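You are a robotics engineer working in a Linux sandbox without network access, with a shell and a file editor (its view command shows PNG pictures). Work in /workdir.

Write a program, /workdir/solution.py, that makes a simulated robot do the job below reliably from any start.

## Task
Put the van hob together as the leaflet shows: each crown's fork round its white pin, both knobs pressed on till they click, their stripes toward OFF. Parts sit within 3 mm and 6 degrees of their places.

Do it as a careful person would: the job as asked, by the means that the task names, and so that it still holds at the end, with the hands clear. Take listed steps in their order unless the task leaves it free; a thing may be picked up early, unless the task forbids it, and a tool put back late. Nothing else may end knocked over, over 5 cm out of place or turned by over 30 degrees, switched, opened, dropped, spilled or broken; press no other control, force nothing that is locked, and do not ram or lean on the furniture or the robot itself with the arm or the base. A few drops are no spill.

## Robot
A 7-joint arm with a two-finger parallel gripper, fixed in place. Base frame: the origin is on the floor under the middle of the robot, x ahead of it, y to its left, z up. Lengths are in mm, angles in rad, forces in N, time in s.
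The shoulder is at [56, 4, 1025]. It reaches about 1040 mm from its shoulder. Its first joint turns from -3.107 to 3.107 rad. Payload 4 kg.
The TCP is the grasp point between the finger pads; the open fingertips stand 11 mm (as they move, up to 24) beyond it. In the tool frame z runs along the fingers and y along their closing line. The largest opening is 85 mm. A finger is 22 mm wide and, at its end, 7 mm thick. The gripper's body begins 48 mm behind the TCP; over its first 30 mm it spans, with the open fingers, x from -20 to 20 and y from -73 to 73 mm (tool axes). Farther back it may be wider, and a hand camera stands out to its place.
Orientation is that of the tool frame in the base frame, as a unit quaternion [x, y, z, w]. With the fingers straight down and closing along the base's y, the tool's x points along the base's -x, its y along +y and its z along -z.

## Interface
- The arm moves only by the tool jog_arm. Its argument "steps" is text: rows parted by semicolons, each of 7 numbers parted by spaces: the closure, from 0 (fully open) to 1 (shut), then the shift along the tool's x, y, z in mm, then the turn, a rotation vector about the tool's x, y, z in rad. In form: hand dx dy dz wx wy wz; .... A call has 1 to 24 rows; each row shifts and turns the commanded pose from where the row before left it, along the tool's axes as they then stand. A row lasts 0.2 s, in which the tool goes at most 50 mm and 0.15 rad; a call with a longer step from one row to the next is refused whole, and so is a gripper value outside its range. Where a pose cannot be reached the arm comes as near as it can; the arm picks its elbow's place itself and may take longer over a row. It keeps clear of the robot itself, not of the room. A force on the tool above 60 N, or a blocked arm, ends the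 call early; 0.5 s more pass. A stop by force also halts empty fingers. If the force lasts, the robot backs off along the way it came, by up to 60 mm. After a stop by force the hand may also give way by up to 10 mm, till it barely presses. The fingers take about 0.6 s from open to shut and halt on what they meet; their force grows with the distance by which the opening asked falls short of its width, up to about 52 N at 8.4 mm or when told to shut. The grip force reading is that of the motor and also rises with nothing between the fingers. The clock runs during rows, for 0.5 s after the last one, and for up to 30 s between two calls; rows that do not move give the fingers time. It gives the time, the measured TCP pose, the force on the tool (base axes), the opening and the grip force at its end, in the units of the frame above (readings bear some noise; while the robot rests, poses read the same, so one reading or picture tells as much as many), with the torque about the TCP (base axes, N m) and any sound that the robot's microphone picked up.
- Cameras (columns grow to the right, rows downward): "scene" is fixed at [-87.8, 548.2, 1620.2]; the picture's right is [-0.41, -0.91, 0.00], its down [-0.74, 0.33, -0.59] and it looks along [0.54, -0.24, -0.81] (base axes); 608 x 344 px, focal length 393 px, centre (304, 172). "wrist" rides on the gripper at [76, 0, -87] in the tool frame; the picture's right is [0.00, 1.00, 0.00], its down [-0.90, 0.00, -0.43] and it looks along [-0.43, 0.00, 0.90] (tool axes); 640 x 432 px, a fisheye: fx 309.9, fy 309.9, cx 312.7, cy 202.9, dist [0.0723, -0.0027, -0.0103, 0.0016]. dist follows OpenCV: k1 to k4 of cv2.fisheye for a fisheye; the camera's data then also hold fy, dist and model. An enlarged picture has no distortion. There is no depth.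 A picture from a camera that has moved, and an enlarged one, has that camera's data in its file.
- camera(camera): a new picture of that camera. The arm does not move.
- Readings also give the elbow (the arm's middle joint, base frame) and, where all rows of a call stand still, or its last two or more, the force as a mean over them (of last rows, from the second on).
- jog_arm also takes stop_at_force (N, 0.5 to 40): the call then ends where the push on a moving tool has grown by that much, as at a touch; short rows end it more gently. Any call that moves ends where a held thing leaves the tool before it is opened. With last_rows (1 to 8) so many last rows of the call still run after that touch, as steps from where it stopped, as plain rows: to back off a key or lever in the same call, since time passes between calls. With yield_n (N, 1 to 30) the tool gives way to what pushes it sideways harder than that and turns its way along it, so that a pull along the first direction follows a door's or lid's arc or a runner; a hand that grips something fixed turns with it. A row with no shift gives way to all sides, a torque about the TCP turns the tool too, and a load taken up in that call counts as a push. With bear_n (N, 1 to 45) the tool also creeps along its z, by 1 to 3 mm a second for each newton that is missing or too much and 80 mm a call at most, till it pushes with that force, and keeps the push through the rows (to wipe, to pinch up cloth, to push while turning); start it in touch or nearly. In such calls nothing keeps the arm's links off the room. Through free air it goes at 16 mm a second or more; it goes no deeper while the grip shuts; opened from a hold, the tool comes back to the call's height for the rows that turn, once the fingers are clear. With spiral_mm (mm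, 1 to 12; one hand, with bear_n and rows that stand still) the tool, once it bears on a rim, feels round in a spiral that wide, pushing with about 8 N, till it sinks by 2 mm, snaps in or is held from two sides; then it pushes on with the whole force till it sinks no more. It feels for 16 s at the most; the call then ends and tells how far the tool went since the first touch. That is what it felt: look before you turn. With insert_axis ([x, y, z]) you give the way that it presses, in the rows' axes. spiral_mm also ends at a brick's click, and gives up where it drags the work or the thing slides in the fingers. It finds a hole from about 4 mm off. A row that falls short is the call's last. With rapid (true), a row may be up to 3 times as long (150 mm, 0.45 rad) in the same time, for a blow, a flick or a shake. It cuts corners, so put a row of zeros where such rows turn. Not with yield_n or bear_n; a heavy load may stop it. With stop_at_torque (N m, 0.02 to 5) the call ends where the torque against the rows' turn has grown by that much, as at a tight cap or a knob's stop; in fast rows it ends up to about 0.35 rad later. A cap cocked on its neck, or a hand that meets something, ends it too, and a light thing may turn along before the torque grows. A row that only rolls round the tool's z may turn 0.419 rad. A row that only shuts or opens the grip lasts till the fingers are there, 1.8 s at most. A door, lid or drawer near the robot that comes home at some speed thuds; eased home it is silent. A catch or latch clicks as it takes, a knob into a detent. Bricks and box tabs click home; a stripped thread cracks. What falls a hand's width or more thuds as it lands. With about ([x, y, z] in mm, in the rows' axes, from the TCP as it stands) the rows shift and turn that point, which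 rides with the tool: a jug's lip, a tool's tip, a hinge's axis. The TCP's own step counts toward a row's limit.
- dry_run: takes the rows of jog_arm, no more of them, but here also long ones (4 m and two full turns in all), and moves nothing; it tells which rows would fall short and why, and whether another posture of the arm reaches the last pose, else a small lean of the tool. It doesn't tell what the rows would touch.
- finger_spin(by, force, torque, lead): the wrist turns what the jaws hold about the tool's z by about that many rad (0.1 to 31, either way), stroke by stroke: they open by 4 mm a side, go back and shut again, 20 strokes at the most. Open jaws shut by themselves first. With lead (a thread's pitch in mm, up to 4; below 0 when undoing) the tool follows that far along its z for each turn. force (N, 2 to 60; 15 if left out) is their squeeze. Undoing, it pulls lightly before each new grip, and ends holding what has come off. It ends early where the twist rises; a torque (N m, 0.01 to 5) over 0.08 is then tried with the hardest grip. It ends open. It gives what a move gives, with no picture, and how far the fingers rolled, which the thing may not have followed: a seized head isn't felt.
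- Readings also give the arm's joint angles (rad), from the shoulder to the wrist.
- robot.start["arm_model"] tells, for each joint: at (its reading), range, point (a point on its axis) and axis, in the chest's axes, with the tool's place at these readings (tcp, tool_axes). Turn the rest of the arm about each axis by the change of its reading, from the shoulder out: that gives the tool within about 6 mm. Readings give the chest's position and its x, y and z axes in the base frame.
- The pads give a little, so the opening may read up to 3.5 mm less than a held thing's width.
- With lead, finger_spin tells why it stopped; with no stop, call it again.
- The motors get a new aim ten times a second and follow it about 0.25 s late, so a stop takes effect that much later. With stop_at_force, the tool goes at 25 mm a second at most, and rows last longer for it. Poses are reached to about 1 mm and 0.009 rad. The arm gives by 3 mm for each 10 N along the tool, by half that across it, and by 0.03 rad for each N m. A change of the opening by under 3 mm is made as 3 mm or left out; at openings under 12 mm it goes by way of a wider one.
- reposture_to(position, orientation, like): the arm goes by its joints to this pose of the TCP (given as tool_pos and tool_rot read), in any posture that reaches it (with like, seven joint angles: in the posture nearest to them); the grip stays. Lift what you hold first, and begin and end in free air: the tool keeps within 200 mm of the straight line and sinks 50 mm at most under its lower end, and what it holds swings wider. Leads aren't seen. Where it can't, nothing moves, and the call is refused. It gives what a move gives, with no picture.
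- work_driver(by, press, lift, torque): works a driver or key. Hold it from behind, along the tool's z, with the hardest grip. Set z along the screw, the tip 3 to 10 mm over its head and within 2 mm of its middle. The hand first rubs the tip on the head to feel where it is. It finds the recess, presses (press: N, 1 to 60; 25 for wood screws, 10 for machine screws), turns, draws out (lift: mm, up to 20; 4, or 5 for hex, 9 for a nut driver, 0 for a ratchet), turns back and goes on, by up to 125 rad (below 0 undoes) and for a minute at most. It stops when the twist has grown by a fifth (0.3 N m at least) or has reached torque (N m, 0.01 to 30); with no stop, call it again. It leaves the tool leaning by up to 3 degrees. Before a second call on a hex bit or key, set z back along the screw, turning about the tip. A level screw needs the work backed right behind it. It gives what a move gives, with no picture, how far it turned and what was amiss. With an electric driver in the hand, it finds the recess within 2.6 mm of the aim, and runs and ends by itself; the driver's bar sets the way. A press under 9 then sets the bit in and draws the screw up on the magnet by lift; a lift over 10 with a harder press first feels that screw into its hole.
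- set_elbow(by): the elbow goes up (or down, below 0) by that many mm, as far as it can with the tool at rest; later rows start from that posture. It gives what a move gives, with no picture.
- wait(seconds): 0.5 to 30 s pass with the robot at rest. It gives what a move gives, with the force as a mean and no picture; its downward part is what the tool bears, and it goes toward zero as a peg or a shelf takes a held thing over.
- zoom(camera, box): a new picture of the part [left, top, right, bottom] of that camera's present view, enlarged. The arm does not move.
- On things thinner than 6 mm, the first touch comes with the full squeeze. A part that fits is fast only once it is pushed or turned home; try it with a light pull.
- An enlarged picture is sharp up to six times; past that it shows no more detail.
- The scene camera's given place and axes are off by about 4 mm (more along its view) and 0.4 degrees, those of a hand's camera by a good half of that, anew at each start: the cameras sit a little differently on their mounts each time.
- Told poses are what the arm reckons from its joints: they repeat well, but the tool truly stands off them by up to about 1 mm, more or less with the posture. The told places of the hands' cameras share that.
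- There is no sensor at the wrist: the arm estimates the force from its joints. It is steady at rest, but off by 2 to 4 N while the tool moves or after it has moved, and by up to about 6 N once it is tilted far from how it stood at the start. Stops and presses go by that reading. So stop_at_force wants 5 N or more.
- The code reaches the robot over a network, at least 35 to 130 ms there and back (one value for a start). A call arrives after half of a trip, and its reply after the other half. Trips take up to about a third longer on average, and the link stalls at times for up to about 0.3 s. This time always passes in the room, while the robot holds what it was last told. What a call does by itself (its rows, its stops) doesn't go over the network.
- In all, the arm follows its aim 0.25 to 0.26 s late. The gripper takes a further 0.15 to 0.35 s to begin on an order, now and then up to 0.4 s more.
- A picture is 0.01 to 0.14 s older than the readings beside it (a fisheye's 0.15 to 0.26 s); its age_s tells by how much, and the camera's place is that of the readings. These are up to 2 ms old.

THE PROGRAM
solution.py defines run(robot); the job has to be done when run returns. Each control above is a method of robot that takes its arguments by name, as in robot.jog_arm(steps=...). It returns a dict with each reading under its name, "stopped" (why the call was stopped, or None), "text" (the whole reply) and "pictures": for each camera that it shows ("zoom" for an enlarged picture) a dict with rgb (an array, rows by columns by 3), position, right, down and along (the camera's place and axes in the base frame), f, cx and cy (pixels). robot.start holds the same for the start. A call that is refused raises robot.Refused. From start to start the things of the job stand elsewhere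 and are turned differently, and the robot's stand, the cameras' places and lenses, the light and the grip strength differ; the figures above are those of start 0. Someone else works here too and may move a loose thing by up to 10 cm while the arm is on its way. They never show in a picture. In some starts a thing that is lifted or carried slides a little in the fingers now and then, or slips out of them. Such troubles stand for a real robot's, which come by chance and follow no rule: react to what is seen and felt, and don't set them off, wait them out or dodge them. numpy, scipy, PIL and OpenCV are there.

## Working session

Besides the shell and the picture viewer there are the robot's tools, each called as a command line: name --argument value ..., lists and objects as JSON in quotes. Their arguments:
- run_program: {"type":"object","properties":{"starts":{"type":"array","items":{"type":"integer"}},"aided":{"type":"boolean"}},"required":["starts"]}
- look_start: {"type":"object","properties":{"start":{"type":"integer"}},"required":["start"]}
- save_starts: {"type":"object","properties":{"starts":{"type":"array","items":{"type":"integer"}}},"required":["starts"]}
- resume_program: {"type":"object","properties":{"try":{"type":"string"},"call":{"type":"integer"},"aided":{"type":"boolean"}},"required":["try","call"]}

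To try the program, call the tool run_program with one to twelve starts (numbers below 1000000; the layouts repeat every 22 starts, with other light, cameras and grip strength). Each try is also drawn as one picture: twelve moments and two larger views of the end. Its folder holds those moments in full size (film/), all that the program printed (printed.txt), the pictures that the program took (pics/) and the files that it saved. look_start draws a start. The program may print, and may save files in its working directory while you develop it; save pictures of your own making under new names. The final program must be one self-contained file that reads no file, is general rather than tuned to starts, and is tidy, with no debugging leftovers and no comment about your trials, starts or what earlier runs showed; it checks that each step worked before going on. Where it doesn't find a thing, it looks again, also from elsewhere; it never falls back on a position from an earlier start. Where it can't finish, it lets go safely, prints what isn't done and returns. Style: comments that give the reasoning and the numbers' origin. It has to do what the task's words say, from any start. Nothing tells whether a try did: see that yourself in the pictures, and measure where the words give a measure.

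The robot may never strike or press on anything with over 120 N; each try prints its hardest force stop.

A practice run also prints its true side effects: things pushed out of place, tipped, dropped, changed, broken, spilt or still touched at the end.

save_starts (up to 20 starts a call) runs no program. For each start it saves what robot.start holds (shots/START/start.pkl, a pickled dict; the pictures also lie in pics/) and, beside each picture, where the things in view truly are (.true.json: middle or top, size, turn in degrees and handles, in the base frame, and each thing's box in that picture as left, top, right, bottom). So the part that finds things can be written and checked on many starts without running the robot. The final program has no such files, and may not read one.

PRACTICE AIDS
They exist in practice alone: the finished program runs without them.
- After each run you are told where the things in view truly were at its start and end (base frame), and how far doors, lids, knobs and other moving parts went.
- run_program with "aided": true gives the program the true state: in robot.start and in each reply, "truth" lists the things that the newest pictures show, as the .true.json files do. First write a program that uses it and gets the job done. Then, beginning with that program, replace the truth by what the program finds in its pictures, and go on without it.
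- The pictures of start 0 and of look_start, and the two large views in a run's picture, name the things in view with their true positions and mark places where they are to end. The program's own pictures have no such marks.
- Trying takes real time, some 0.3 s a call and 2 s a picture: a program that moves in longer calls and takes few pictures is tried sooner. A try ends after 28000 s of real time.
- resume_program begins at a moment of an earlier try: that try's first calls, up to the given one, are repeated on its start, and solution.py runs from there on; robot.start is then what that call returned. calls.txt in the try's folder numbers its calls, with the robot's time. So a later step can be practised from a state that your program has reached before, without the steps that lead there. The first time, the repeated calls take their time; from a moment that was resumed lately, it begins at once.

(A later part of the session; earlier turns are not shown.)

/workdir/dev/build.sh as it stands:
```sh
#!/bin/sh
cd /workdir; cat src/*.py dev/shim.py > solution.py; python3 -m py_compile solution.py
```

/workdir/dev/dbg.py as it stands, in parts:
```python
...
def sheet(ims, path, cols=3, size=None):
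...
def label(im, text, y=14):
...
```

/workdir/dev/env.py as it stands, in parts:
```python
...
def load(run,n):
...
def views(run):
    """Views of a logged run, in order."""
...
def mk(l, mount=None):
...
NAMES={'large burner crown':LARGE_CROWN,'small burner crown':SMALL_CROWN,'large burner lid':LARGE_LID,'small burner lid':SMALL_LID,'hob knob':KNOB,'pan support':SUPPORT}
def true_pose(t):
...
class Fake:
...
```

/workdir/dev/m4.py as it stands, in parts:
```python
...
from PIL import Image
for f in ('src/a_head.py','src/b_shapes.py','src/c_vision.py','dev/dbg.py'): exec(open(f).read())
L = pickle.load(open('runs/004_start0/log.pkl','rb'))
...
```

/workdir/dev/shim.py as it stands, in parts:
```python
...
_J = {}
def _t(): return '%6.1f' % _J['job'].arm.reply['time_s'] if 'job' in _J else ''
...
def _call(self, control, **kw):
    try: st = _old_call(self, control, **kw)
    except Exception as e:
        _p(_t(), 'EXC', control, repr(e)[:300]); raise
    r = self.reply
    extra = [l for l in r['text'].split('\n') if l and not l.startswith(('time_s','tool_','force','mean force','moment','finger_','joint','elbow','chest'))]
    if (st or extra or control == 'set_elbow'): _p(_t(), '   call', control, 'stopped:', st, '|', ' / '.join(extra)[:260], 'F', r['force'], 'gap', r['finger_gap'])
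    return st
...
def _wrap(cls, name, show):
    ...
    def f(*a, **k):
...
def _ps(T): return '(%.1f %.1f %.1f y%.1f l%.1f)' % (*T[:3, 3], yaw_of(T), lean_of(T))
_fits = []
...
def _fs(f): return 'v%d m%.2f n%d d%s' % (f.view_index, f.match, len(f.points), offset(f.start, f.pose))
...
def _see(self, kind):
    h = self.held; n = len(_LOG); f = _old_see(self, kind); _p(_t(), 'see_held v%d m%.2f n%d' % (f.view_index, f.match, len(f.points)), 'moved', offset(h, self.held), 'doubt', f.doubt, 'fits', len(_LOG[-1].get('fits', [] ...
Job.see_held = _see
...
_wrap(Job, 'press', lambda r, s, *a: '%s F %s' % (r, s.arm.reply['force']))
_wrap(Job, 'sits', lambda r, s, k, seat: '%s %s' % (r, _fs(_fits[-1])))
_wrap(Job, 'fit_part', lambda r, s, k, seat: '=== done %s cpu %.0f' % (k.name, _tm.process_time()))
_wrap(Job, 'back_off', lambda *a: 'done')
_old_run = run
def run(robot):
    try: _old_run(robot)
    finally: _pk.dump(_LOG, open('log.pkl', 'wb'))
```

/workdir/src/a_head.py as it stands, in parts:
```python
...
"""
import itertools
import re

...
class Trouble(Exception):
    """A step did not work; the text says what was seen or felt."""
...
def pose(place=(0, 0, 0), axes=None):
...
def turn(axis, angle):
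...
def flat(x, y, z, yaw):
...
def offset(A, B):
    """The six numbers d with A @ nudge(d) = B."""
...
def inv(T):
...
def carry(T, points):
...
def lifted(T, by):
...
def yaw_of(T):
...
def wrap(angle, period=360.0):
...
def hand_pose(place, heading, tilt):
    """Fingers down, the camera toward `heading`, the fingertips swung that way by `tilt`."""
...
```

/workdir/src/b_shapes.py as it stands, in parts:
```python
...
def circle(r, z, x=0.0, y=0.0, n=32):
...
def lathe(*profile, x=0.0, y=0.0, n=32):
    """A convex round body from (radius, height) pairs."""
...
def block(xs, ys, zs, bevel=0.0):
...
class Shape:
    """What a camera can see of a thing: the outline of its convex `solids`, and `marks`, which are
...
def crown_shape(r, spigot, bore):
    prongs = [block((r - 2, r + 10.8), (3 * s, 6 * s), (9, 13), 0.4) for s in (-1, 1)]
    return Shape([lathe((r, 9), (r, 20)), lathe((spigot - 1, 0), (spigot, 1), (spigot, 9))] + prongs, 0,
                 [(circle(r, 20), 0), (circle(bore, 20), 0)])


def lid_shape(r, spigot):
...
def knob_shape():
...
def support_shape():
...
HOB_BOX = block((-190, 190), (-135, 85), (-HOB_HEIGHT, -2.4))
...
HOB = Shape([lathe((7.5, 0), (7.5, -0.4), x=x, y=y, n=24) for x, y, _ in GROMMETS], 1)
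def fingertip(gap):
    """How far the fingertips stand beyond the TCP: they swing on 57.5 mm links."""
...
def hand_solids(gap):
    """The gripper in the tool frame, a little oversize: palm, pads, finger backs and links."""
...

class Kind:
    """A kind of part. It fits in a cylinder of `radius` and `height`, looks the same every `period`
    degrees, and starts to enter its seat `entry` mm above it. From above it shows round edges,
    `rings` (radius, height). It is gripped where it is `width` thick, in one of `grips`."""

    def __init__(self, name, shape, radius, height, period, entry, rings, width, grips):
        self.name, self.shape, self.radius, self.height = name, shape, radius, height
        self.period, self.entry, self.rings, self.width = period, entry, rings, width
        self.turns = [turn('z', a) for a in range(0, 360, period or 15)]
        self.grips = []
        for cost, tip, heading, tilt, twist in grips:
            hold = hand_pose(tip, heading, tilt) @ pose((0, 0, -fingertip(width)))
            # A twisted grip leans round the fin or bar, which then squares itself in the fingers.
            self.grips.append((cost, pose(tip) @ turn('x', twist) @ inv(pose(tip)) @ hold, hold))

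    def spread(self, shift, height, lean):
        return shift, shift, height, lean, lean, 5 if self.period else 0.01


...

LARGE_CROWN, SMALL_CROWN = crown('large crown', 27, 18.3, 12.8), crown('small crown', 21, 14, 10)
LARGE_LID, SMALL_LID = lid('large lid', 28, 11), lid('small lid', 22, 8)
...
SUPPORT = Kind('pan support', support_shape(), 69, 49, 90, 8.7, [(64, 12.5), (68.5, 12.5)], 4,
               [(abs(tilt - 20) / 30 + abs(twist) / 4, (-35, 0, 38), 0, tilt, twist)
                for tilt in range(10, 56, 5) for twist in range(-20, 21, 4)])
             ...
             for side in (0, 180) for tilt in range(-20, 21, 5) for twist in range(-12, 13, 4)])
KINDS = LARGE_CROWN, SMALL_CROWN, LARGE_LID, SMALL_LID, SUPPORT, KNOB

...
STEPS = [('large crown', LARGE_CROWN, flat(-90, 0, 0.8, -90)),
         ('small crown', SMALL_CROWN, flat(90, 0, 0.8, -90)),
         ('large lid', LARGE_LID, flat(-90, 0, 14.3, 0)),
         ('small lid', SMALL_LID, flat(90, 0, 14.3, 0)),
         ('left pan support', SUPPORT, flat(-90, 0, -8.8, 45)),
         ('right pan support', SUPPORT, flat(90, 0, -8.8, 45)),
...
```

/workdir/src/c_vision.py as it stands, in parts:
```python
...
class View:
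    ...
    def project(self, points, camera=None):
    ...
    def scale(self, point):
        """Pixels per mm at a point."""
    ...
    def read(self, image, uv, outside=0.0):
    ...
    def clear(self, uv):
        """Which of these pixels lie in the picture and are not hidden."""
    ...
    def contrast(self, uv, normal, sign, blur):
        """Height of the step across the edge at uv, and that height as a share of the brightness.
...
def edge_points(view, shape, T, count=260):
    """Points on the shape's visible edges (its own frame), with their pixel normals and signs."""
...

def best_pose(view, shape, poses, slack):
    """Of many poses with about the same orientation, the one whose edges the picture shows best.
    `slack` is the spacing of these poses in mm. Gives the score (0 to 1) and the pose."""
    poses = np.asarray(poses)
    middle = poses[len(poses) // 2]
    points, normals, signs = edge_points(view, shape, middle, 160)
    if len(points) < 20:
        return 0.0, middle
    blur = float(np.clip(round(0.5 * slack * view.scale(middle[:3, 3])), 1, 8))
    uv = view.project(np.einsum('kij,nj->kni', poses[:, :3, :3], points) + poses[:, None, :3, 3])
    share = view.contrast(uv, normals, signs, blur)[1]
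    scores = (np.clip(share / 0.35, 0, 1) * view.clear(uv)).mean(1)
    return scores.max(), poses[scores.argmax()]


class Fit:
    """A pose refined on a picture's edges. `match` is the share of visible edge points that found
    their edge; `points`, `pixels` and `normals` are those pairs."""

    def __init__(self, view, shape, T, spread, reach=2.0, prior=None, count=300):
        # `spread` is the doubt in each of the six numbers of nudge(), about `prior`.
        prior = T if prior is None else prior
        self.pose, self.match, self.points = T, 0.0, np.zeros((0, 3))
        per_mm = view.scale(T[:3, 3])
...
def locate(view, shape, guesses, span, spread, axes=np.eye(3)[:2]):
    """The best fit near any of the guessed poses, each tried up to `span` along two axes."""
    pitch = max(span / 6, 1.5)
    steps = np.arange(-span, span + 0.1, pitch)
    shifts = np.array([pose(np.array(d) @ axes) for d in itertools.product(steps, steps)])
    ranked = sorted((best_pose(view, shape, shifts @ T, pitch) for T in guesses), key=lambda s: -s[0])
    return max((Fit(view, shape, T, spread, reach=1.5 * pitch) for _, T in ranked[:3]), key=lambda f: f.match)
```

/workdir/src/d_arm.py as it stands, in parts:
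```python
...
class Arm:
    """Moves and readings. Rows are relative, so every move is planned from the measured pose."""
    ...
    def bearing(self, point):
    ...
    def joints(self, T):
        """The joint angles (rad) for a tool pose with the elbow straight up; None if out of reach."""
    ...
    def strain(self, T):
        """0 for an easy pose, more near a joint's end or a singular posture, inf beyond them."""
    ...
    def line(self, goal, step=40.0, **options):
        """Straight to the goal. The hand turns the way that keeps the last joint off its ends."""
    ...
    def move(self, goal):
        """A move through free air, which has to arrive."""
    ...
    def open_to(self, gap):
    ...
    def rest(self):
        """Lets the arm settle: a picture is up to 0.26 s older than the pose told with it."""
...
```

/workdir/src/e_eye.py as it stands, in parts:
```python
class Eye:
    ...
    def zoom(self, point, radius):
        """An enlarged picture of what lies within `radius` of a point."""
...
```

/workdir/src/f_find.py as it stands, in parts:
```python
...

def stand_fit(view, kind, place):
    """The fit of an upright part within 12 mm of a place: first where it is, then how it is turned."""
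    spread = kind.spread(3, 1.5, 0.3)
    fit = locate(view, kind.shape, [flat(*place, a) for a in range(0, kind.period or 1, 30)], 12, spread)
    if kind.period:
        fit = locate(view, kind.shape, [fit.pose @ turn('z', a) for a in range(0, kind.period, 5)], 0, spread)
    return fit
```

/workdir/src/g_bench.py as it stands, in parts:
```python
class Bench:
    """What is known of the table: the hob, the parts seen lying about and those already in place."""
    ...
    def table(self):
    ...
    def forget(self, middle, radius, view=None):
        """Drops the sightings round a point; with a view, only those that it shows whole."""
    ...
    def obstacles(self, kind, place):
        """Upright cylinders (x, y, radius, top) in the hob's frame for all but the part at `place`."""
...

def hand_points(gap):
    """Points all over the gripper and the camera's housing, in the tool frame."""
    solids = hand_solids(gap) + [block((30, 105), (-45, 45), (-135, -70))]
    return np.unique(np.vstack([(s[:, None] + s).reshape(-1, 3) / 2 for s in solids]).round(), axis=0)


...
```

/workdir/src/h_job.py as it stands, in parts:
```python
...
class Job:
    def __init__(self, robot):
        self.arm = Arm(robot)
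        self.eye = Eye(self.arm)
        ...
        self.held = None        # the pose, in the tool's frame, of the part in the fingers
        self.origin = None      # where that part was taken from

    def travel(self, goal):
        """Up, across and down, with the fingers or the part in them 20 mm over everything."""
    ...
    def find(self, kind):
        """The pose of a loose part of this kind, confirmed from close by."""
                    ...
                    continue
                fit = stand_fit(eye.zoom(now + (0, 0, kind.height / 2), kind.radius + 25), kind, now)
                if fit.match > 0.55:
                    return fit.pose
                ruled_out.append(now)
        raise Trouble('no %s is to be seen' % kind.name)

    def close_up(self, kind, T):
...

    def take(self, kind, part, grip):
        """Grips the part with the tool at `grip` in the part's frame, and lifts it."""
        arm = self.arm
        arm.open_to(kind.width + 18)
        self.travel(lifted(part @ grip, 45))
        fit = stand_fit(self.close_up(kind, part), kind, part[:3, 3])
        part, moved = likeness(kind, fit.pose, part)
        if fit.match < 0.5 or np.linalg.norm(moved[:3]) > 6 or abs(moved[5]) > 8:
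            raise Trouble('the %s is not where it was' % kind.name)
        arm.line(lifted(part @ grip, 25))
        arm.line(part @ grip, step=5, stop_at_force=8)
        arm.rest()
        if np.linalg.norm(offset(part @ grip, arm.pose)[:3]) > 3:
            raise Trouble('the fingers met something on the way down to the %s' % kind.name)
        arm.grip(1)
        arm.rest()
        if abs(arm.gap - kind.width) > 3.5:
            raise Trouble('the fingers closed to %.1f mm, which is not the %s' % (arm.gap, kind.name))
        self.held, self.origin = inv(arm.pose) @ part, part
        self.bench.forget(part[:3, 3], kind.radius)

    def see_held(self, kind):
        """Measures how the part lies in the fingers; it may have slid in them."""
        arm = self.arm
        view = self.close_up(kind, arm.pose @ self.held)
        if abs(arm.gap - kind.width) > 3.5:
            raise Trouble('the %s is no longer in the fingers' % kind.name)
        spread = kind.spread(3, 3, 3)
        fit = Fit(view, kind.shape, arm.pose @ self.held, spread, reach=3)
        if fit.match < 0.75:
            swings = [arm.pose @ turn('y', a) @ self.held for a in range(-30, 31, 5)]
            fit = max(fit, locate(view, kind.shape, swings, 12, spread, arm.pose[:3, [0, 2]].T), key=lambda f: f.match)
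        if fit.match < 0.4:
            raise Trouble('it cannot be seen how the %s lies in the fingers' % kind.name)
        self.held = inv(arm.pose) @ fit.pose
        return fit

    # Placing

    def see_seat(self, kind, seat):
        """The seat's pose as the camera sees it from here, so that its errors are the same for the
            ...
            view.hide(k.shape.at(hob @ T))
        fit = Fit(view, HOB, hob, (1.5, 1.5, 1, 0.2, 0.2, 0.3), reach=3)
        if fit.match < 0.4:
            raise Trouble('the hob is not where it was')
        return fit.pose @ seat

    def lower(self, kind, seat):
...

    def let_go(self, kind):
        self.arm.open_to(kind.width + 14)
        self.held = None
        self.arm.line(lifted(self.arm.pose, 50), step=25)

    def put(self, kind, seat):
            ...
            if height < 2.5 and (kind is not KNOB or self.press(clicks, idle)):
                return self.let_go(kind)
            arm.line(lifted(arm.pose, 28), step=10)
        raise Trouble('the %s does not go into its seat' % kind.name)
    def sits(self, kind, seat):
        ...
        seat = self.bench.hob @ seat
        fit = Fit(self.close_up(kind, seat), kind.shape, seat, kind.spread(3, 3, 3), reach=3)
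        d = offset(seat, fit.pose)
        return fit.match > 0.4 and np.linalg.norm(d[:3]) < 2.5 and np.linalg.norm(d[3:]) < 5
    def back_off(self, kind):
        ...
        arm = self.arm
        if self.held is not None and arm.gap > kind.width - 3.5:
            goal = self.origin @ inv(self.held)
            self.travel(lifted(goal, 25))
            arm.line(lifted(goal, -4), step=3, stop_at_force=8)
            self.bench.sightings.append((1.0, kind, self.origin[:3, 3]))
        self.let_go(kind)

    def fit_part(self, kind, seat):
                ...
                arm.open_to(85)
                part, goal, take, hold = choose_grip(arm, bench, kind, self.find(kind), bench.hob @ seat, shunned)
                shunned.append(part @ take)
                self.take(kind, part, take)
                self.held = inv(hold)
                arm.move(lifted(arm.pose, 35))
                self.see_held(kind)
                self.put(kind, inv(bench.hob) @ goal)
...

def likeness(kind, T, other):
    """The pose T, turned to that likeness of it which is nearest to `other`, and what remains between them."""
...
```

View /workdir/pics/m.png

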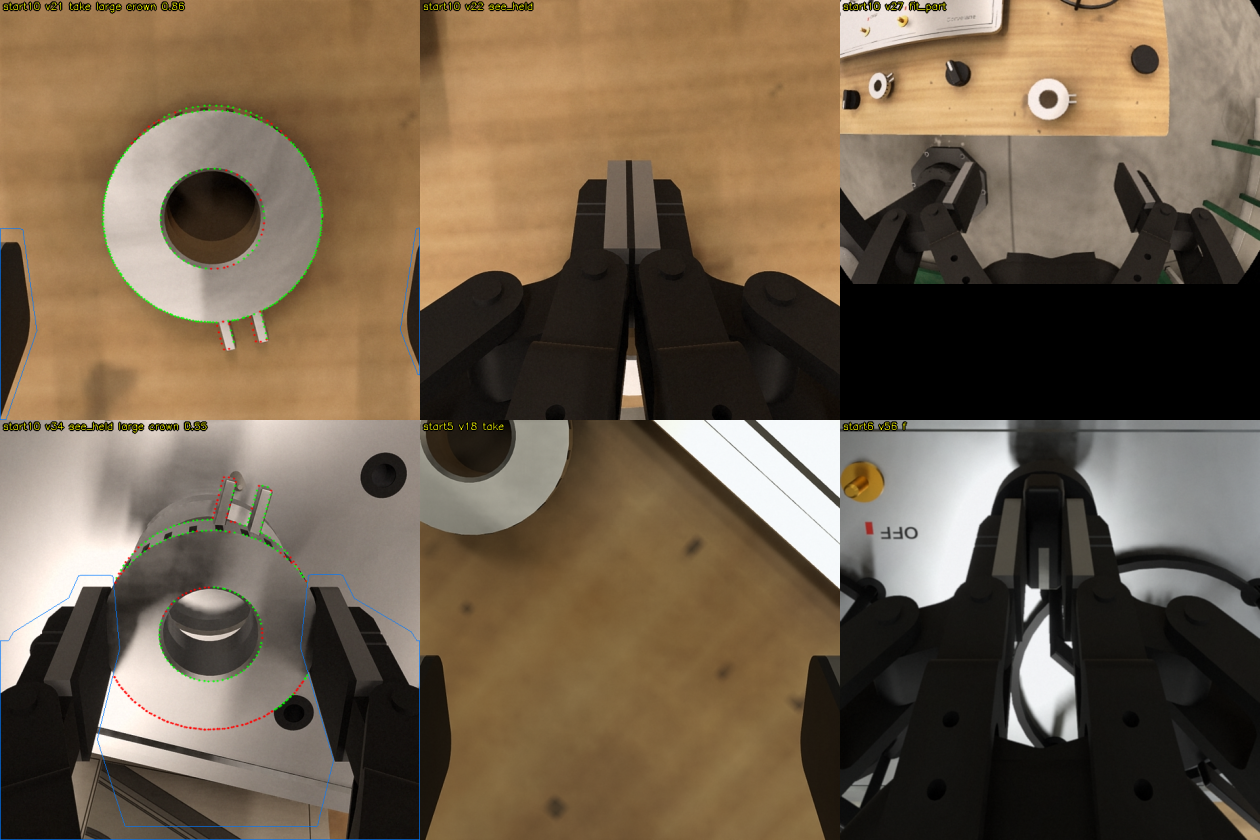

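```bash
cd /workdir; python3 - <<'E'
s=open('src/c_vision.py').read()
old=s[s.index("def best_pose("):s.index("class Fit:")]
new='''def edge_scores(view, edges, poses, slack):
    """For each pose, how clearly (0 to 1) the picture shows each edge point to within `slack` mm."""
    points, normals, signs = edges
    blur = float(np.clip(round(0.5 * slack * view.scale(poses[0, :3, 3])), 1, 8))
    uv = view.project(np.einsum('kij,nj->kni', poses[:, :3, :3], points) + poses[:, None, :3, 3])
    return np.clip(view.contrast(uv, normals, signs, blur)[1] / 0.35, 0, 1) * view.clear(uv)


def best_shift(view, shape, T, shifts, slack):
    """The score and the pose for that shift of T whose edges the picture shows best."""
    edges = edge_points(view, shape, T, 160)
    if len(edges[0]) < 20:
        return 0.0, T
    scores = edge_scores(view, edges, shifts @ T, slack).mean(1)
    return scores.max(), shifts[scores.argmax()] @ T


def best_turn(view, shape, T, angles):
    """The score and the pose for the best turn of T about its own axis, within 5 degrees of one of
    `angles`. Only edges that move across themselves count (fork, stripe, bars): among all the
    round ones they would weigh too little to tell one prong from the other."""
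    turns = np.array([turn('z', a) for a in np.arange(-5, 5.1, 0.5)])
    best = 0.0, T
    for middle in (T @ turn('z', a) for a in angles):
        points, normals, signs = edge_points(view, shape, middle, 1000)
        motion = view.project(carry(middle @ turn('z', 1), points)) - view.project(carry(middle, points))
        telling = np.abs((motion * normals).sum(1)) > 0.5 * np.linalg.norm(motion, axis=1)
        if telling.sum() > 10:
            scores = edge_scores(view, (points[telling], normals[telling], signs[telling]), middle @ turns, 0.5)
            scores = scores.sum(1) / (telling.sum() + 15)       # a few points may match by chance
            best = max(best, (scores.max(), middle @ turns[scores.argmax()]), key=lambda b: b[0])
    return best


'''
s=s.replace(old,new)
s=s.replace("ranked = sorted((best_pose(view, shape, shifts @ T, pitch) for T in guesses), key=lambda s: -s[0])","ranked = sorted((best_shift(view, shape, T, shifts, pitch) for T in guesses), key=lambda s: -s[0])")
open('src/c_vision.py','w').write(s)
E
cat > dev/t5.py <<'E'
exec(open('/workdir/dev/env.py').read())
import time
K={k.name:k for k in KINDS}
for run in sys.argv[1:]:
    L=views(run); out=[]
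    for i,l in enumerate(L):
        if not l.get('fits'): continue
        n,T0,T,m=max(l['fits'][-4:],key=lambda f:f[3])
        if n not in K or not K[n].period or m<0.4: continue
        k=K[n]; v=mk(l); t=time.time()
        if k is SUPPORT and '-s' not in sys.argv[0]: 
            if i%3: continue
        sc=[best_turn(v,k.shape,T,[a]) for a in range(0,k.period,10)]
        s,B=max(sc,key=lambda b:b[0]); d=wrap(offset(T,B)[5],k.period)
        other=max(x for x,C in sc if abs(wrap(offset(B,C)[5],k.period))>3)
        out.append('%s%d:%s %.2f/%.2f%s'%(n[0]+n.split()[-1][0],i,{'fit_part':'f','f':'t','take':'t','see_held':'h'}.get(l['up'],l['up'][:3]),s,other,' **%.1f'%d if abs(d)>1.2 else ''))
    print(run,' | '.join(out))
E
python3 dev/t5.py 008_start8 008_start10 008_start3 008_start6 008_start11
```

```text
008_start8 lc10:f 0.55/0.30 | lc11:t 0.39/0.24 | lc12:h 0.53/0.20 | lc13:h 0.75/0.20 **-5.0 | lc15:h 0.81/0.18 **-5.0 | lc17:h 0.82/0.30 **-10.5 | lc20:f 0.55/0.29 | lc21:t 0.38/0.20 **-13.0 | lc23:f 0.53/0.31 | lc24:t 0.28/0.12 **13.0 | lc26:f 0.53/0.30 | lc27:t 0.50/0.33 **2.0 | lc28:h 0.80/0.36 **2.0 | lc29:h 0.65/0.26 **2.5 | lc31:sit 0.45/0.30 **2.0 | sc33:f 0.51/0.24 | sc34:t 0.67/0.31 | sc35:h 0.60/0.28 | sc36:h 0.54/0.30 | sc38:sit 0.43/0.23 **-1.5 | ps54:f 0.87/0.06 | ps57:h 0.73/0.06 | ps63:h 0.92/0.04 | ps69:f 0.90/0.03 | ps72:h 0.84/0.04 | kk76:f 0.86/0.27 | kk77:t 0.90/0.27 | kk78:h 0.88/0.13 | kk79:h 0.89/0.15 | kk81:h 0.89/0.14 | kk83:sit 0.92/0.26 | kk85:f 0.87/0.25 | kk86:t 0.92/0.27 | kk87:h 0.77/0.20 | kk88:h 0.88/0.10 | kk90:sit 0.91/0.27
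008_start10 lc10:f 0.75/0.33 | lc11:t 0.40/0.30 | lc12:h 0.46/0.30 | lc13:h 0.69/0.23 **-5.5 | lc15:h 0.80/0.19 **-5.5 | lc17:h 0.82/0.17 **-5.5 | lc20:f 0.80/0.31 | lc21:t 0.49/0.30 | lc28:f 0.52/0.28 **-18.0 | lc29:t 0.33/0.16 | lc31:f 0.47/0.30 | lc32:t 0.54/0.34 **1.5 | lc33:h 0.61/0.32 **1.5 | lc34:h 0.40/0.29 | lc36:sit 0.50/0.21 | sc38:f 0.51/0.28 | sc39:t 0.67/0.31 | sc40:h 0.50/0.21 | sc41:h 0.50/0.37 | sc43:sit 0.57/0.40 | ps60:t 0.91/0.03 | ps66:f 0.88/0.03 | ps69:h 0.82/0.06 | kk73:f 0.89/0.30 | kk74:t 0.92/0.25 | kk75:h 0.86/0.14 | kk76:h 0.87/0.09 | kk78:sit 0.91/0.25 | kk80:f 0.86/0.27 | kk81:t 0.91/0.27 | kk82:h 0.89/0.18 | kk83:h 0.88/0.09 | kk85:sit 0.91/0.28
008_start3 lc10:f 0.74/0.33 | lc11:t 0.38/0.19 | lc12:h 0.37/0.23 | lc13:h 0.23/0.10 | lc15:sit 0.35/0.22 | sc17:f 0.52/0.30 **1.5 | sc18:t 0.30/0.18 **1.5 | sc19:h 0.19/0.18 **-51.0 | sc20:h 0.26/0.22 | sc22:sit 0.46/0.31 | ps39:t 0.88/0.02 | ps45:f 0.85/0.03 | ps48:h 0.75/0.06 | kk52:f 0.86/0.27 | kk53:t 0.92/0.28 | kk54:h 0.81/0.15 | kk55:h 0.76/0.13 | kk57:sit 0.92/0.27 | kk59:f 0.85/0.29 | kk60:t 0.89/0.25 | kk61:h 0.88/0.17 | kk62:h 0.78/0.14 | kk64:sit 0.92/0.28
008_start6 lc10:f 0.81/0.31 | lc11:t 0.45/0.27 | lc12:h 0.40/0.28 | lc13:h 0.57/0.23 | lc15:sit 0.53/0.22 | sc17:f 0.65/0.26 | sc18:t 0.63/0.38 | sc19:h 0.63/0.35 | sc20:h 0.55/0.33 | sc22:sit 0.65/0.30 | ps39:t 0.90/0.01 | ps45:f 0.87/0.02 | ps48:h 0.81/0.06 | kk52:f 0.85/0.30 | kk53:t 0.90/0.17 | kk54:h 0.80/0.14 | kk55:h 0.79/0.12 | kk58:f 0.86/0.29 | kk59:t 0.91/0.34 | kk60:h 0.73/0.22 | kk61:h 0.82/0.10 | kk63:sit 0.92/0.33 | kk65:f 0.86/0.28 | kk66:t 0.91/0.27 | kk67:h 0.77/0.18 | kk68:h 0.80/0.11 | kk70:sit 0.91/0.27
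008_start11 lc10:f 0.77/0.32 | lc11:t 0.44/0.30 | lc12:h 0.43/0.26 | lc13:h 0.73/0.30 | lc15:sit 0.74/0.27 | sc17:f 0.73/0.26 | sc18:t 0.77/0.34 | sc19:h 0.41/0.22 | sc20:h 0.74/0.26 | sc22:sit 0.56/0.22 | ps39:t 0.88/0.01 | ps45:f 0.85/0.09 | ps48:h 0.88/0.06 | kk52:f 0.88/0.30 | kk53:t 0.92/0.26 | kk54:h 0.89/0.09 | kk55:h 0.89/0.11 | kk57:sit 0.92/0.27 | kk59:f 0.85/0.27 | kk60:t 0.92/0.27 | kk61:h 0.84/0.15 | kk62:h 0.84/0.13 | kk64:sit 0.92/0.27
```

```bash
cd /workdir; cat > dev/t6.py <<'E'
exec(open('/workdir/dev/env.py').read())
K={k.name:k for k in KINDS}; ims=[]
for a in sys.argv[1:]:
    run,idx=a.split(':'); L=views(run)
    for i in map(int,idx.split(',')):
        l=L[i]; n,T0,T,m=max(l['fits'][-4:],key=lambda f:f[3]); k=K[n]; v=mk(l)
        s,T=best_turn(v,k.shape,T,[-10,0,10]); r=k.radius-11
        c=v.project(carry(T,(r+5,0,11))); h=13*v.scale(T[:3,3]); z=160/h
        M=np.array([[z,0,160-z*c[0]],[0,z,160-z*c[1]]]); im=cv2.warpAffine(v.rgb.astype(np.uint8),M,(320,320),flags=cv2.INTER_CUBIC)
        p,_,_=edge_points(v,k.shape,T,400)
        for u in v.project(carry(T,p)): cv2.circle(im,tuple(np.round((u-c)*z+160).astype(int)),1,(0,255,0),-1)
        ims.append(label(im,'%s v%d %s %.2f'%(run[4:],i,n[:5],s)))
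sheet(ims,'/workdir/pics/m.png',4)
E
python3 dev/t6.py 008_start3:11,12,13,17,18,19,20,22 008_start8:11,24,33,36
```

```text
(no output)
```

View /workdir/pics/m.png

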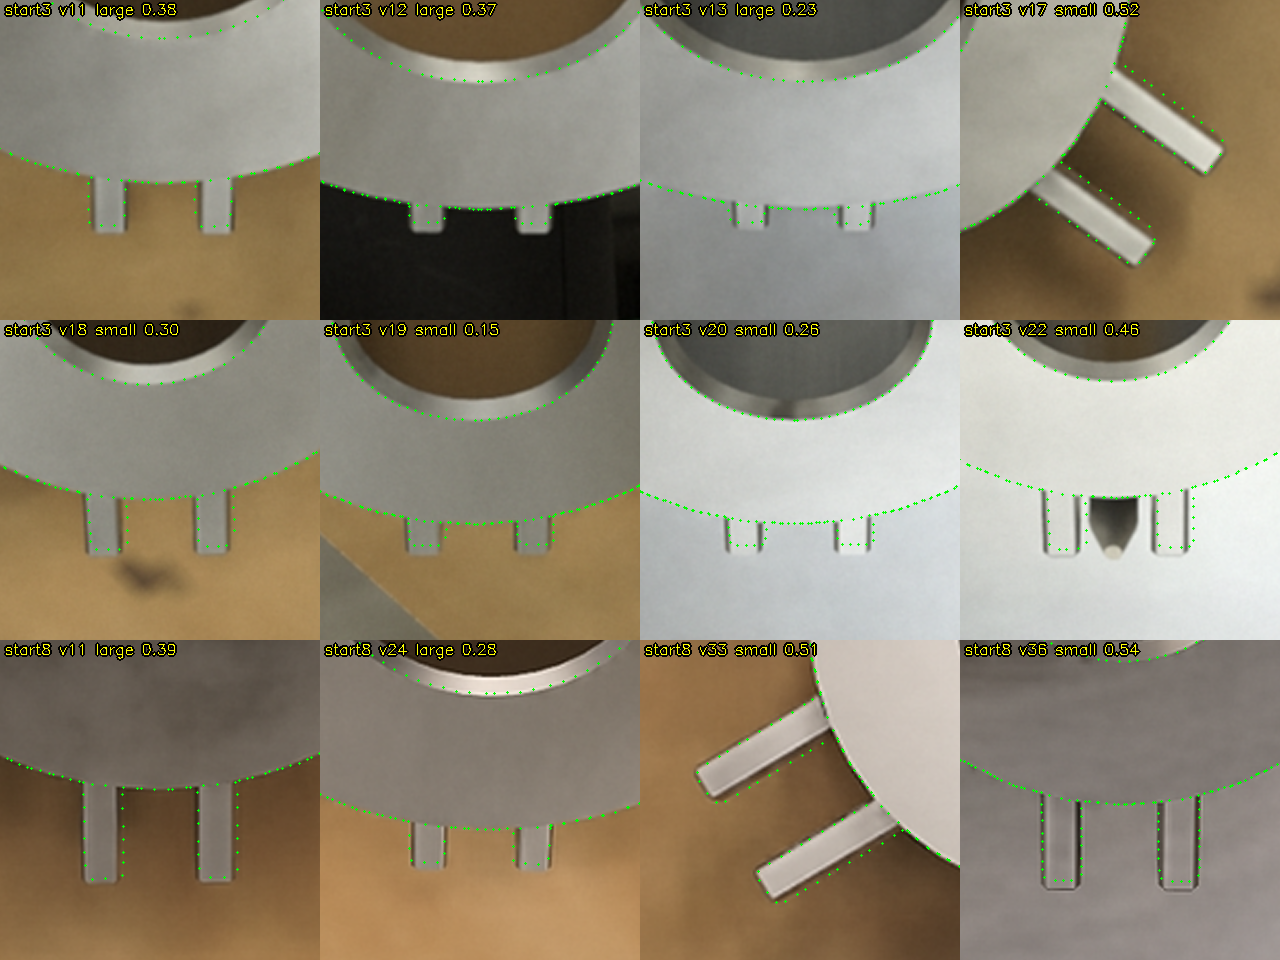

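```bash
cd /workdir; cat > dev/t7.py <<'E'
exec(open('/workdir/dev/env.py').read())
K={k.name:k for k in KINDS}; D={'large crown':[], 'small crown':[]}
for run in ['008_start%d'%i for i in (2,3,4,6,7,9,11)]:
    for l in views(run):
        if not l.get('fits'): continue
        n,T0,T,m=max(l['fits'][-4:],key=lambda f:f[3])
        if n in D and m>0.6 and len(D[n])<30:
            v=mk(l); D[n].append((v,best_turn(v,K[n].shape,T,[-10,0,10])[1]))
for n,(r,sp,bore) in (('large crown',(27,18.3,12.8)),('small crown',(21,14,10))):
    def shape(p):
        L,yi,yo,zt,h=p
        return Shape([lathe((r, 9), (r, 20))]+[block((r-2,r+L),(yi*s,yo*s),(zt-h,zt)) for s in(-1,1)],0,[])
    def sc(p):
        S=shape(p); return np.mean([best_turn(v,S,T,[0])[0] for v,T in D[n]])
    p=np.array([11.,3.2,5.8,13,1.]); b=sc(p)
    for it in range(2):
        for j,st in ((1,.1),(2,.1),(3,.3),(4,.5)):
            for sg in (1,-1):
                while True:
                    q=p.copy(); q[j]+=sg*st; s=sc(q) if q[4]>0.05 else 0
                    if s<=b: break
                    p,b=q,s
    print(n,p,b,'old',np.mean([best_turn(v,K[n].shape,T,[0])[0] for v,T in D[n]]))
    # length and bore from plain matches
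    for L in (10.6,10.9,11.2,11.5,11.8):
        pts=np.array([(r+L,y,p[3]) for y in(-5,-4.5,-4,4,4.5,5)]); o=[]
        for v,T in D[n]:
            nn=v.project(carry(T,pts+(1,0,0)))-v.project(carry(T,pts)); nn/=np.linalg.norm(nn,axis=1)[:,None]
            o.append(edge_scores(v,(pts,nn,np.zeros(6)),T[None],0.3).mean())
        print('  L',L,round(np.mean(o),2),end='')
    print()
    for R in np.arange(bore-2,bore+1,0.25):
        o=[]
        for v,T in D[n]:
            S=Shape([],0,[(circle(R,20),0)]); o.append(edge_scores(v,edge_points(v,S,T),T[None],0.3).mean())
        print('  %.2f:%.2f'%(R,np.mean(o)),end='')
    print()
E
python3 dev/t7.py
```

```text
large crown [11.   3.2  5.8 12.7  1. ] 0.7141091564600149 old 0.5608737983608949
  L 10.6 0.23  L 10.9 0.37  L 11.2 0.37  L 11.5 0.39  L 11.8 0.24
  10.80:0.11  11.05:0.16  11.30:0.28  11.55:0.42  11.80:0.47  12.05:0.36  12.30:0.23  12.55:0.37  12.80:0.67  13.05:0.61  13.30:0.20  13.55:0.03
small crown [11.   3.3  5.8 12.4  0.5] 0.7104814013329469 old 0.5639952848919223
  L 10.6 0.27  L 10.9 0.31  L 11.2 0.23  L 11.5 0.22  L 11.8 0.2
  8.00:0.17  8.25:0.31  8.50:0.44  8.75:0.48  9.00:0.43  9.25:0.27  9.50:0.22  9.75:0.67  10.00:0.77  10.25:0.27  10.50:0.02  10.75:0.01
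```

```bash
cd /workdir; python3 - <<'E'
s=open('src/b_shapes.py').read()
s=s.replace('''    prongs = [block((r - 2, r + 10.8), (3 * s, 6 * s), (9, 13), 0.4) for s in (-1, 1)]
''','''    # The prongs' sides mirror the table, so only their top faces show.
    prongs = [block((r - 2, r + 11.1), (3.2 * s, 5.8 * s), (11.8, 12.7)) for s in (-1, 1)]
''')
old=s[s.index("class Kind:"):s.index("KINDS = LARGE_CROWN")]
new='''class Grip:
    """A way to hold a part where it is `width` thick, with the fingertips at `tip` in its frame.
    An upright hand reaches only some 720 mm out, so far parts need a tilted or twisted one;
    `cost` prefers the plainest. `take` and `hold` are tool poses in the part's frame."""

    def __init__(self, cost, width, tip, heading, tilt, twist=0):
        self.cost, self.width, self.opening = cost, width, width + 12
        self.hold = hand_pose(tip, heading, tilt) @ pose((0, 0, -fingertip(width)))
        # A twisted hand leans round a fin or bar, which then squares itself between the fingers.
        self.take = pose(tip) @ turn('x', twist) @ inv(pose(tip)) @ self.hold


def corner(tilt):
    """How far the lower corner of a tilted finger, 22 mm wide, lies under the middle of its tip."""
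    return 11 * abs(np.sin(np.radians(tilt)))


class Kind:
    """A kind of part. It fits in a cylinder of `radius` and `height`, looks the same every `period`
    degrees (0: all round) and starts to enter its seat `entry` mm above it. From above it shows
    the round edges `rings` (radius, height)."""

    def __init__(self, name, shape, radius, height, period, entry, rings, grips):
        self.name, self.shape, self.radius, self.height = name, shape, radius, height
        self.period, self.entry, self.rings = period, entry, rings
        self.grips = sorted(grips, key=lambda grip: grip.cost)
        self.turns = [turn('z', a) for a in range(0, 360, period or 15)]

    def spread(self, shift, height, lean):
        return shift, shift, height, lean, lean, 5 if self.period else 0.01


def crown(name, r, spigot, bore):
    # The rim grips as if it had twelve sides, with a corner at the fork. Its flats, 15 and 45
    # degrees from there, hold it from turning and keep the fork clear of the fingers.
    tilts = range(-15, 36, 5)
    grips = [Grip(abs(aside) / 60 + abs(tilt - 15) / 30, 2 * r * np.cos(np.pi / 12), (0, 0, 10), side + aside, tilt)
             for side in (0, 180) for aside in (-45, -15, 15, 45) for tilt in tilts]
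    # Close beside something there may be room only for a grip along the fork.
    grips += [Grip(3 + abs(tilt) / 30, 2 * r + 11, (5.5, 0, 3.5 + corner(tilt)), side, tilt)
              for side in (-90, 90) for tilt in tilts if abs(tilt) <= 20]
    return Kind(name, crown_shape(r, spigot, bore), r + 11, 20, 360, 10.2, [(r, 20), (bore, 20)], grips)


def lid(name, r, spigot):
    # The rim lies only 6 to 12 mm over the table.
    grips = [Grip(abs(tilt - 15) / 20, 2 * r, (0, 0, max(5.5, 2 + corner(tilt))), 0, tilt) for tilt in range(0, 36, 5)]
    return Kind(name, lid_shape(r, spigot), r, 14, 0, 6, [(r, 10)], grips)


def support():
    # By a bar near its inner end, where the support balances best and the fingers still miss the lid.
    grips = [Grip(abs(tilt - 20) / 30 + abs(twist) / 4, 4, (-35, 0, 38), 0, tilt, twist)
             for tilt in range(10, 56, 5) for twist in range(-20, 21, 4)]
    return Kind('pan support', support_shape(), 69, 49, 90, 8.7, [(64, 12.5), (68.5, 12.5)], grips)


def knob():
    # By the fin, with the fingertips just over the skirt, on which they can bear to push it home;
    # by the skirt itself where there is no room for that.
    tilts = range(-20, 21, 5)
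    grips = [Grip(abs(tilt) / 10 + abs(twist) / 4, 12, (0, 0, 13 + corner(tilt) + abs(twist) / 10), side, tilt, twist)
             for side in (0, 180) for tilt in tilts for twist in range(-12, 13, 4)]
    grips += [Grip(5 + abs(tilt) / 10, 36, (0, 0, 3 + corner(tilt)), side, tilt)
              for side in range(0, 360, 15) for tilt in tilts]
    return Kind('knob', knob_shape(), 18, 26, 360, 11, [(18, 8)], grips)


LARGE_CROWN, SMALL_CROWN = crown('large crown', 27, 18.3, 12.9), crown('small crown', 21, 14, 9.9)
LARGE_LID, SMALL_LID = lid('large lid', 28, 11), lid('small lid', 22, 8)
SUPPORT, KNOB = support(), knob()
'''
s=s.replace(old,new)
open('src/b_shapes.py','w').write(s)

s=open('src/g_bench.py').read()
old=s[s.index("def hand_points("):]
new='''@functools.lru_cache
def hand_points(gap):
    """Points all over the gripper and the camera's housing, in the tool frame."""
    solids = hand_solids(gap) + [block((30, 105), (-45, 45), (-135, -70))]
    return np.unique(np.vstack([(s[:, None] + s).reshape(-1, 3) / 2 for s in solids]).round(), axis=0)


def choose_grip(arm, bench, kind, part, seat, shunned):
    """The easiest way from the part's pose to its seat: a grip, and the two poses, each turned to
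    the likeness that suits it best. Tool poses near those in `shunned`, tried in vain, cost extra."""
    def cheapest(T, tool_in_part, gap, obstacles, avoid):
        options = [(np.inf, T)]
        for likeness in (T @ R for R in kind.turns):
            tool = likeness @ tool_in_part
            cost = arm.strain(tool)
            if cost < np.inf:
                room = bench.room(carry(tool, hand_points(gap)), obstacles)
                cost += np.inf if room < 1 else max(0, 10 - room) / 3
                cost += sum(2 for S in avoid if np.linalg.norm(offset(S, tool)) < 20)
                options.append((cost + abs(wrap(yaw_of(tool) - arm.bearing(tool[:3, 3]))) / 300, likeness))
        return min(options, key=lambda o: o[0])

    by_part, by_seat = bench.obstacles(kind, part[:3, 3]), bench.obstacles(kind, seat[:3, 3])
    best = (np.inf,)
    for grip in kind.grips:
        if grip.cost < best[0]:
            here = cheapest(part, grip.take, grip.opening, by_part, shunned)
            there = cheapest(seat, grip.hold, grip.opening, by_seat, [])
            best = min(best, (grip.cost + here[0] + there[0], grip, here[1], there[1]), key=lambda b: b[0])
    if best[0] == np.inf:
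        raise Trouble('no grip reaches both the %s and its seat' % kind.name)
    return best[1:]
'''
s=s.replace(old,new)
open('src/g_bench.py','w').write(s)
s=open('src/a_head.py').read()
s=s.replace("import itertools\n","import functools\nimport itertools\n")
open('src/a_head.py','w').write(s)
E
cat > dev/t8.py <<'E'
exec(open('/workdir/dev/env.py').read())
import time, collections
HB={0:(587,318),1:(587,319),2:(658,248),3:(587,318),4:(552,283),5:(552,283),6:(587,248),7:(658,319),8:(623,283),9:(623,283),10:(658,248),11:(623,283),12:(552,283),13:(552,283),14:(587,319),15:(552,354),16:(623,354),17:(552,354),18:(552,354),19:(623,354)}
rng=np.random.default_rng(int(sys.argv[1]) if len(sys.argv)>1 else 0); tot=collections.Counter(); bad=collections.Counter(); rough=collections.Counter()
for i in range(20):
    r=Fake(i); a=Arm(r); th={}
    for f in glob.glob(f'shots/{i}/pics/*.true.json'):
        for t in json.load(open(f))['things']: th[(t['name'],tuple(t['centre']))]=t
    H=flat(*HB[i],783,-45)
    for rep in range(12):
      b=Bench(H); parts=[(NAMES[t['name']],true_pose(t)) for t in th.values() if t['name'] in NAMES]
      for name,kind,seat in STEPS:
        j=[n for n,(k,P) in enumerate(parts) if k is kind][0]; P0=parts.pop(j)[1]; P=P0
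        def rad(k): return k.rings[0][0]+(4 if k is SUPPORT else 0)
        for _ in range(100 if rep else 0):
            an=rng.uniform(0,6.283); Q=pose((*(rng.uniform(40,100)*np.array([np.cos(an),np.sin(an)])),0))@P0@turn('z',rng.uniform(-180,180) if rep%2 else 0)
            pts=carry(inv(H)@Q,np.vstack(kind.shape.solids))
            if np.maximum(HOB_BOX.min(0)-pts,pts-HOB_BOX.max(0))[:,:2].max(1).min()<3 or pts[:,1].max()>140 or pts[:,1].min()<-300: continue
            if any(np.linalg.norm(carry(inv(H),R[:3,3])[:2]-pts[:,:2],axis=1).min()<k.radius+3 or np.linalg.norm(R[:3,3]-Q[:3,3])<rad(k)+rad(kind) for k,R in parts): continue
            P=Q; break
        b.sightings=[(0.6,k,R[:3,3]) for k,R in parts]; tot[kind.name]+=1
        try:
            g,P2,S=choose_grip(a,b,kind,P,H@seat,[])
            if g.cost>=3: rough[kind.name]+=1
        except Trouble as e:
            bad[kind.name]+=1; print(i,rep,name,'hobframe',carry(inv(H),P[:3,3])[:2].round(),'yaw',round(yaw_of(inv(H)@P)),'radial',round(np.linalg.norm(P[:2,3]-(60,0))))
        b.placed.append((kind,seat))
print(tot,bad,rough)
E
time python3 dev/t8.py
```

```text
10 4 large crown hobframe [ 169. -173.] yaw -67 radial 595
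Counter({'pan support': 480, 'knob': 480, 'large crown': 240, 'small crown': 240, 'large lid': 240, 'small lid': 240}) Counter({'large crown': 1}) Counter({'knob': 10, 'small crown': 1})
real	0m12.433s
user	0m12.549s
sys	0m0.048s
```

```bash
cd /workdir; python3 - <<'E'
s=open('src/c_vision.py').read()
s=s.replace('''def best_turn(view, shape, T, angles):
    """The score and the pose for the best turn of T about its own axis, within 5 degrees of one of
    `angles`. Only edges that move across themselves count (fork, stripe, bars): among all the
    round ones they would weigh too little to tell one prong from the other."""
    turns = np.array([turn('z', a) for a in np.arange(-5, 5.1, 0.5)])
    best = 0.0, T
    for middle in (T @ turn('z', a) for a in angles):
''','''def best_turn(view, shape, T, span, stay):
    """The score and the pose for the best turn of T about its own axis, by up to `span` either way;
    each degree costs `stay`. Only edges that move across themselves count (fork, stripe, bars):
    among all the round ones they would weigh too little to tell one prong from the other."""
    fine = np.arange(-5, 5.1, 0.5)
    turns = np.array([turn('z', a) for a in fine])
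    best = 0.0, T
    for angle in range(5 - span, span, 10):
        middle = T @ turn('z', angle)
''')
s=s.replace('''            scores = scores.sum(1) / (telling.sum() + 15)       # a few points may match by chance
''','''            scores = scores.sum(1) / (telling.sum() + 15) - stay * np.abs(angle + fine)  # 15: few match by chance
''')
open('src/c_vision.py','w').write(s)

s=open('src/f_find.py').read()
old=s[s.index("def stand_fit("):]
new='''def turned(view, kind, fit, spread, known):
    """The fit with its turn settled, and the score of that turn. If the turn is `known` already,
    the picture has to speak clearly for another one."""
    if not kind.period or fit.match == 0:
        return fit, 1.0
    score, T = best_turn(view, kind.shape, fit.pose, *((35, 0.004) if known else (kind.period // 2, 0)))
    return Fit(view, kind.shape, T, (*spread[:5], 0.3), reach=0.6), score


def stand_fit(view, kind, place):
    """The pose of an upright part within 12 mm of a place, or None if there is none of this kind."""
    spread = kind.spread(3, 1.5, 0.3)
    fit = locate(view, kind.shape, [flat(*place, a) for a in range(0, kind.period or 1, 30)], 12, spread)
    fit, score = turned(view, kind, fit, spread, known=False)
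    return fit.pose if fit.match > 0.55 and score > 0.3 else None
'''
s=s.replace(old,new)
open('src/f_find.py','w').write(s)

s=open('src/h_job.py').read()
s=s.replace('''                fit = stand_fit(eye.zoom(now + (0, 0, kind.height / 2), kind.radius + 25), kind, now)
                if fit.match > 0.55:
                    return fit.pose
''','''                part = stand_fit(eye.zoom(now + (0, 0, kind.height / 2), kind.radius + 25), kind, now)
                if part is not None:
                    return part
''')
s=s.replace('''        self.origin = None      # where that part was taken from
''','''        self.origin = None      # where that part was taken from
        self.width = 0.0        # the opening that was read when it was gripped
''')
old=s[s.index("    def take("):s.index("    # Placing")]
new='''    def take(self, kind, part, grip):
        """Grips the part and lifts it off."""
        arm = self.arm
        self.travel(lifted(part @ grip.take, 45))
        arm.open_to(grip.opening)
        fit = Fit(self.close_up(kind, part), kind.shape, part, (3, 3, 1.5, 0.3, 0.3, 0.3), reach=3)
        if fit.match < 0.45:
            raise Trouble('the %s is not where it was' % kind.name)
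        part = fit.pose
        arm.line(lifted(part @ grip.take, 25), step=20, stop_at_force=8)
        arm.rest()
        arm.line(part @ grip.take, step=5, stop_at_force=8)
        arm.rest()
        if np.linalg.norm(offset(part @ grip.take, arm.pose)[:3]) > 3:
            raise Trouble('the fingers met something on the way down to the %s' % kind.name)
        # 8.4 mm short of the width gives the full force. Fingers told to shut would go on closing
        # behind a round part that slips, and shoot it away like a pip.
        arm.open_to(grip.width - 8.4 if grip.width > 20 else 0)
        arm.rest()
        if abs(arm.gap - grip.width) > 3.5:
            raise Trouble('the fingers closed to %.1f mm, which is not the %s' % (arm.gap, kind.name))
        self.held, self.origin, self.width = inv(grip.hold), part, arm.gap
        self.bench.forget(part[:3, 3], kind.radius)
        arm.move(lifted(arm.pose, 35))

    @property
    def holding(self):
        return self.held is not None and self.arm.gap > self.width - 2.5

    def see_held(self, kind):
        """Measures how the part lies in the fingers; it may have slid in them."""
        arm = self.arm
        view = self.close_up(kind, arm.pose @ self.held)
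        if not self.holding:
            raise Trouble('the %s has left the fingers' % kind.name)
        spread = kind.spread(3, 3, 3)
        fit = Fit(view, kind.shape, arm.pose @ self.held, spread, reach=3)
        if fit.match < 0.75:
            swings = [arm.pose @ turn('y', a) @ self.held for a in range(-30, 31, 5)]
            slid = locate(view, kind.shape, swings, 12, spread, arm.pose[:3, [0, 2]].T)
            fit = slid if slid.match > fit.match + 0.05 else fit
        fit = turned(view, kind, fit, spread, known=True)[0]
        if fit.match < 0.4:
            raise Trouble('it cannot be seen how the %s lies in the fingers' % kind.name)
        self.held = inv(arm.pose) @ fit.pose
        return fit

'''
s=s.replace(old,new)
s=s.replace('''        fit = Fit(view, HOB, hob, (1.5, 1.5, 1, 0.2, 0.2, 0.3), reach=3)
        if fit.match < 0.4:
            raise Trouble('the hob is not where it was')
        return fit.pose @ seat
''','''        # With no grommet in sight, the fit stays as the hob was measured at first.
        return Fit(view, HOB, hob, (1.5, 1.5, 1, 0.2, 0.2, 0.3), reach=3).pose @ seat
''')
s=s.replace('''    def let_go(self, kind):
        self.arm.open_to(kind.width + 14)
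''','''    def let_go(self):
        self.arm.open_to(max(self.arm.gap + 12, 20))
''')
s=s.replace("return self.let_go(kind)","return self.let_go()").replace("        self.let_go(kind)\n","        self.let_go()\n")
s=s.replace('''        fit = Fit(self.close_up(kind, seat), kind.shape, seat, kind.spread(3, 3, 3), reach=3)
''','''        view, spread = self.close_up(kind, seat), kind.spread(3, 3, 3)
        fit = turned(view, kind, Fit(view, kind.shape, seat, spread, reach=3), spread, known=True)[0]
''')
s=s.replace('''        if self.held is not None and arm.gap > kind.width - 3.5:
''','''        if self.holding:
''')
s=s.replace('''            self.bench.sightings.append((1.0, kind, self.origin[:3, 3]))
''','''        if self.held is not None:
            self.bench.sightings.append((1.0, kind, np.r_[(arm.pose @ self.held)[:2, 3], self.bench.table]))
''')
s=s.replace('''                part, goal, take, hold = choose_grip(arm, bench, kind, self.find(kind), bench.hob @ seat, shunned)
                shunned.append(part @ take)
                self.take(kind, part, take)
                self.held = inv(hold)
                arm.move(lifted(arm.pose, 35))
''','''                grip, part, goal = choose_grip(arm, bench, kind, self.find(kind), bench.hob @ seat, shunned)
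                shunned.append(part @ grip.take)
                self.take(kind, part, grip)
''')
old=s[s.index("def likeness("):s.index("def run(")]
s=s.replace(old,'')
open('src/h_job.py','w').write(s)

s=open('dev/shim.py').read()
import re
s=re.sub(r"_wrap\(None, 'stand_fit'.*\n","_wrap(None, 'stand_fit', lambda r, v, k, p: '%s v%d m%.2f turn %.2f %s' % (k.name, v.index, _fits[-1].match, _J.get('ts', 1), None if r is None else _ps(r)))\n_wrap(None, 'turned', lambda r, v, k, f, *a, **kw: _J.update(ts=r[1], td=offset(f.pose, r[0].pose)[5]))\n",s)
s=re.sub(r"_wrap\(None, 'choose_grip'.*\n","_wrap(None, 'choose_grip', lambda r, a, b, k, *x: 'heading %.0f tilt %.0f twist %.0f width %.0f j7 %.1f' % (yaw_of(r[0].hold), np.degrees(np.arcsin(r[0].hold[2, 0])), np.linalg.norm(offset(r[0].take, r[0].hold)[3:]), r[0].width, a.joints(r[1] @ r[0].take)[6]))\n",s)
s=re.sub(r"_wrap\(Job, 'take'.*\n","_wrap(Job, 'take', lambda r, s, k, p, g: '%s gap %.1f grip %.0f' % (_fs(_fits[-1]), s.arm.gap, s.arm.reply['finger_force']))\n",s)
s=s.replace("'doubt', f.doubt, 'fits'","'turn %.2f %.1f' % (_J['ts'], _J['td']), 'fits'")
s=s.replace("_wrap(Job, 'sits', lambda r, s, k, seat: '%s %s' % (r, _fs(_fits[-1])))","_wrap(Job, 'sits', lambda r, s, k, seat: '%s v%d m%.2f turn %.2f %s' % (r, _fits[-1].view_index, _fits[-1].match, _J['ts'], offset(s.bench.hob @ seat, _fits[-1].pose)))")
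s=s.replace("_wrap(Job, 'back_off', lambda *a: 'done')","_wrap(Job, 'back_off', lambda r, s, *a: 'done at %s' % s.arm.pose[:3, 3])\n_print = print\ndef print(*a, **k):\n    if 'file' not in k: _print(_t(), 'PRINT', *a, file=_F)\n    _print(*a, **k)")
s=s.replace("""'stopped:', st, '|', ' / '.join(extra)[:260]""","""(st or '').split(';')[0].replace('the force on the tool changed by as much as was asked', 'touch'), '|', ' / '.join(x for x in extra if not x.startswith('stopped'))[:200]""")
open('dev/shim.py','w').write(s)
E
dev/build.sh
```

```text
(no output)
```

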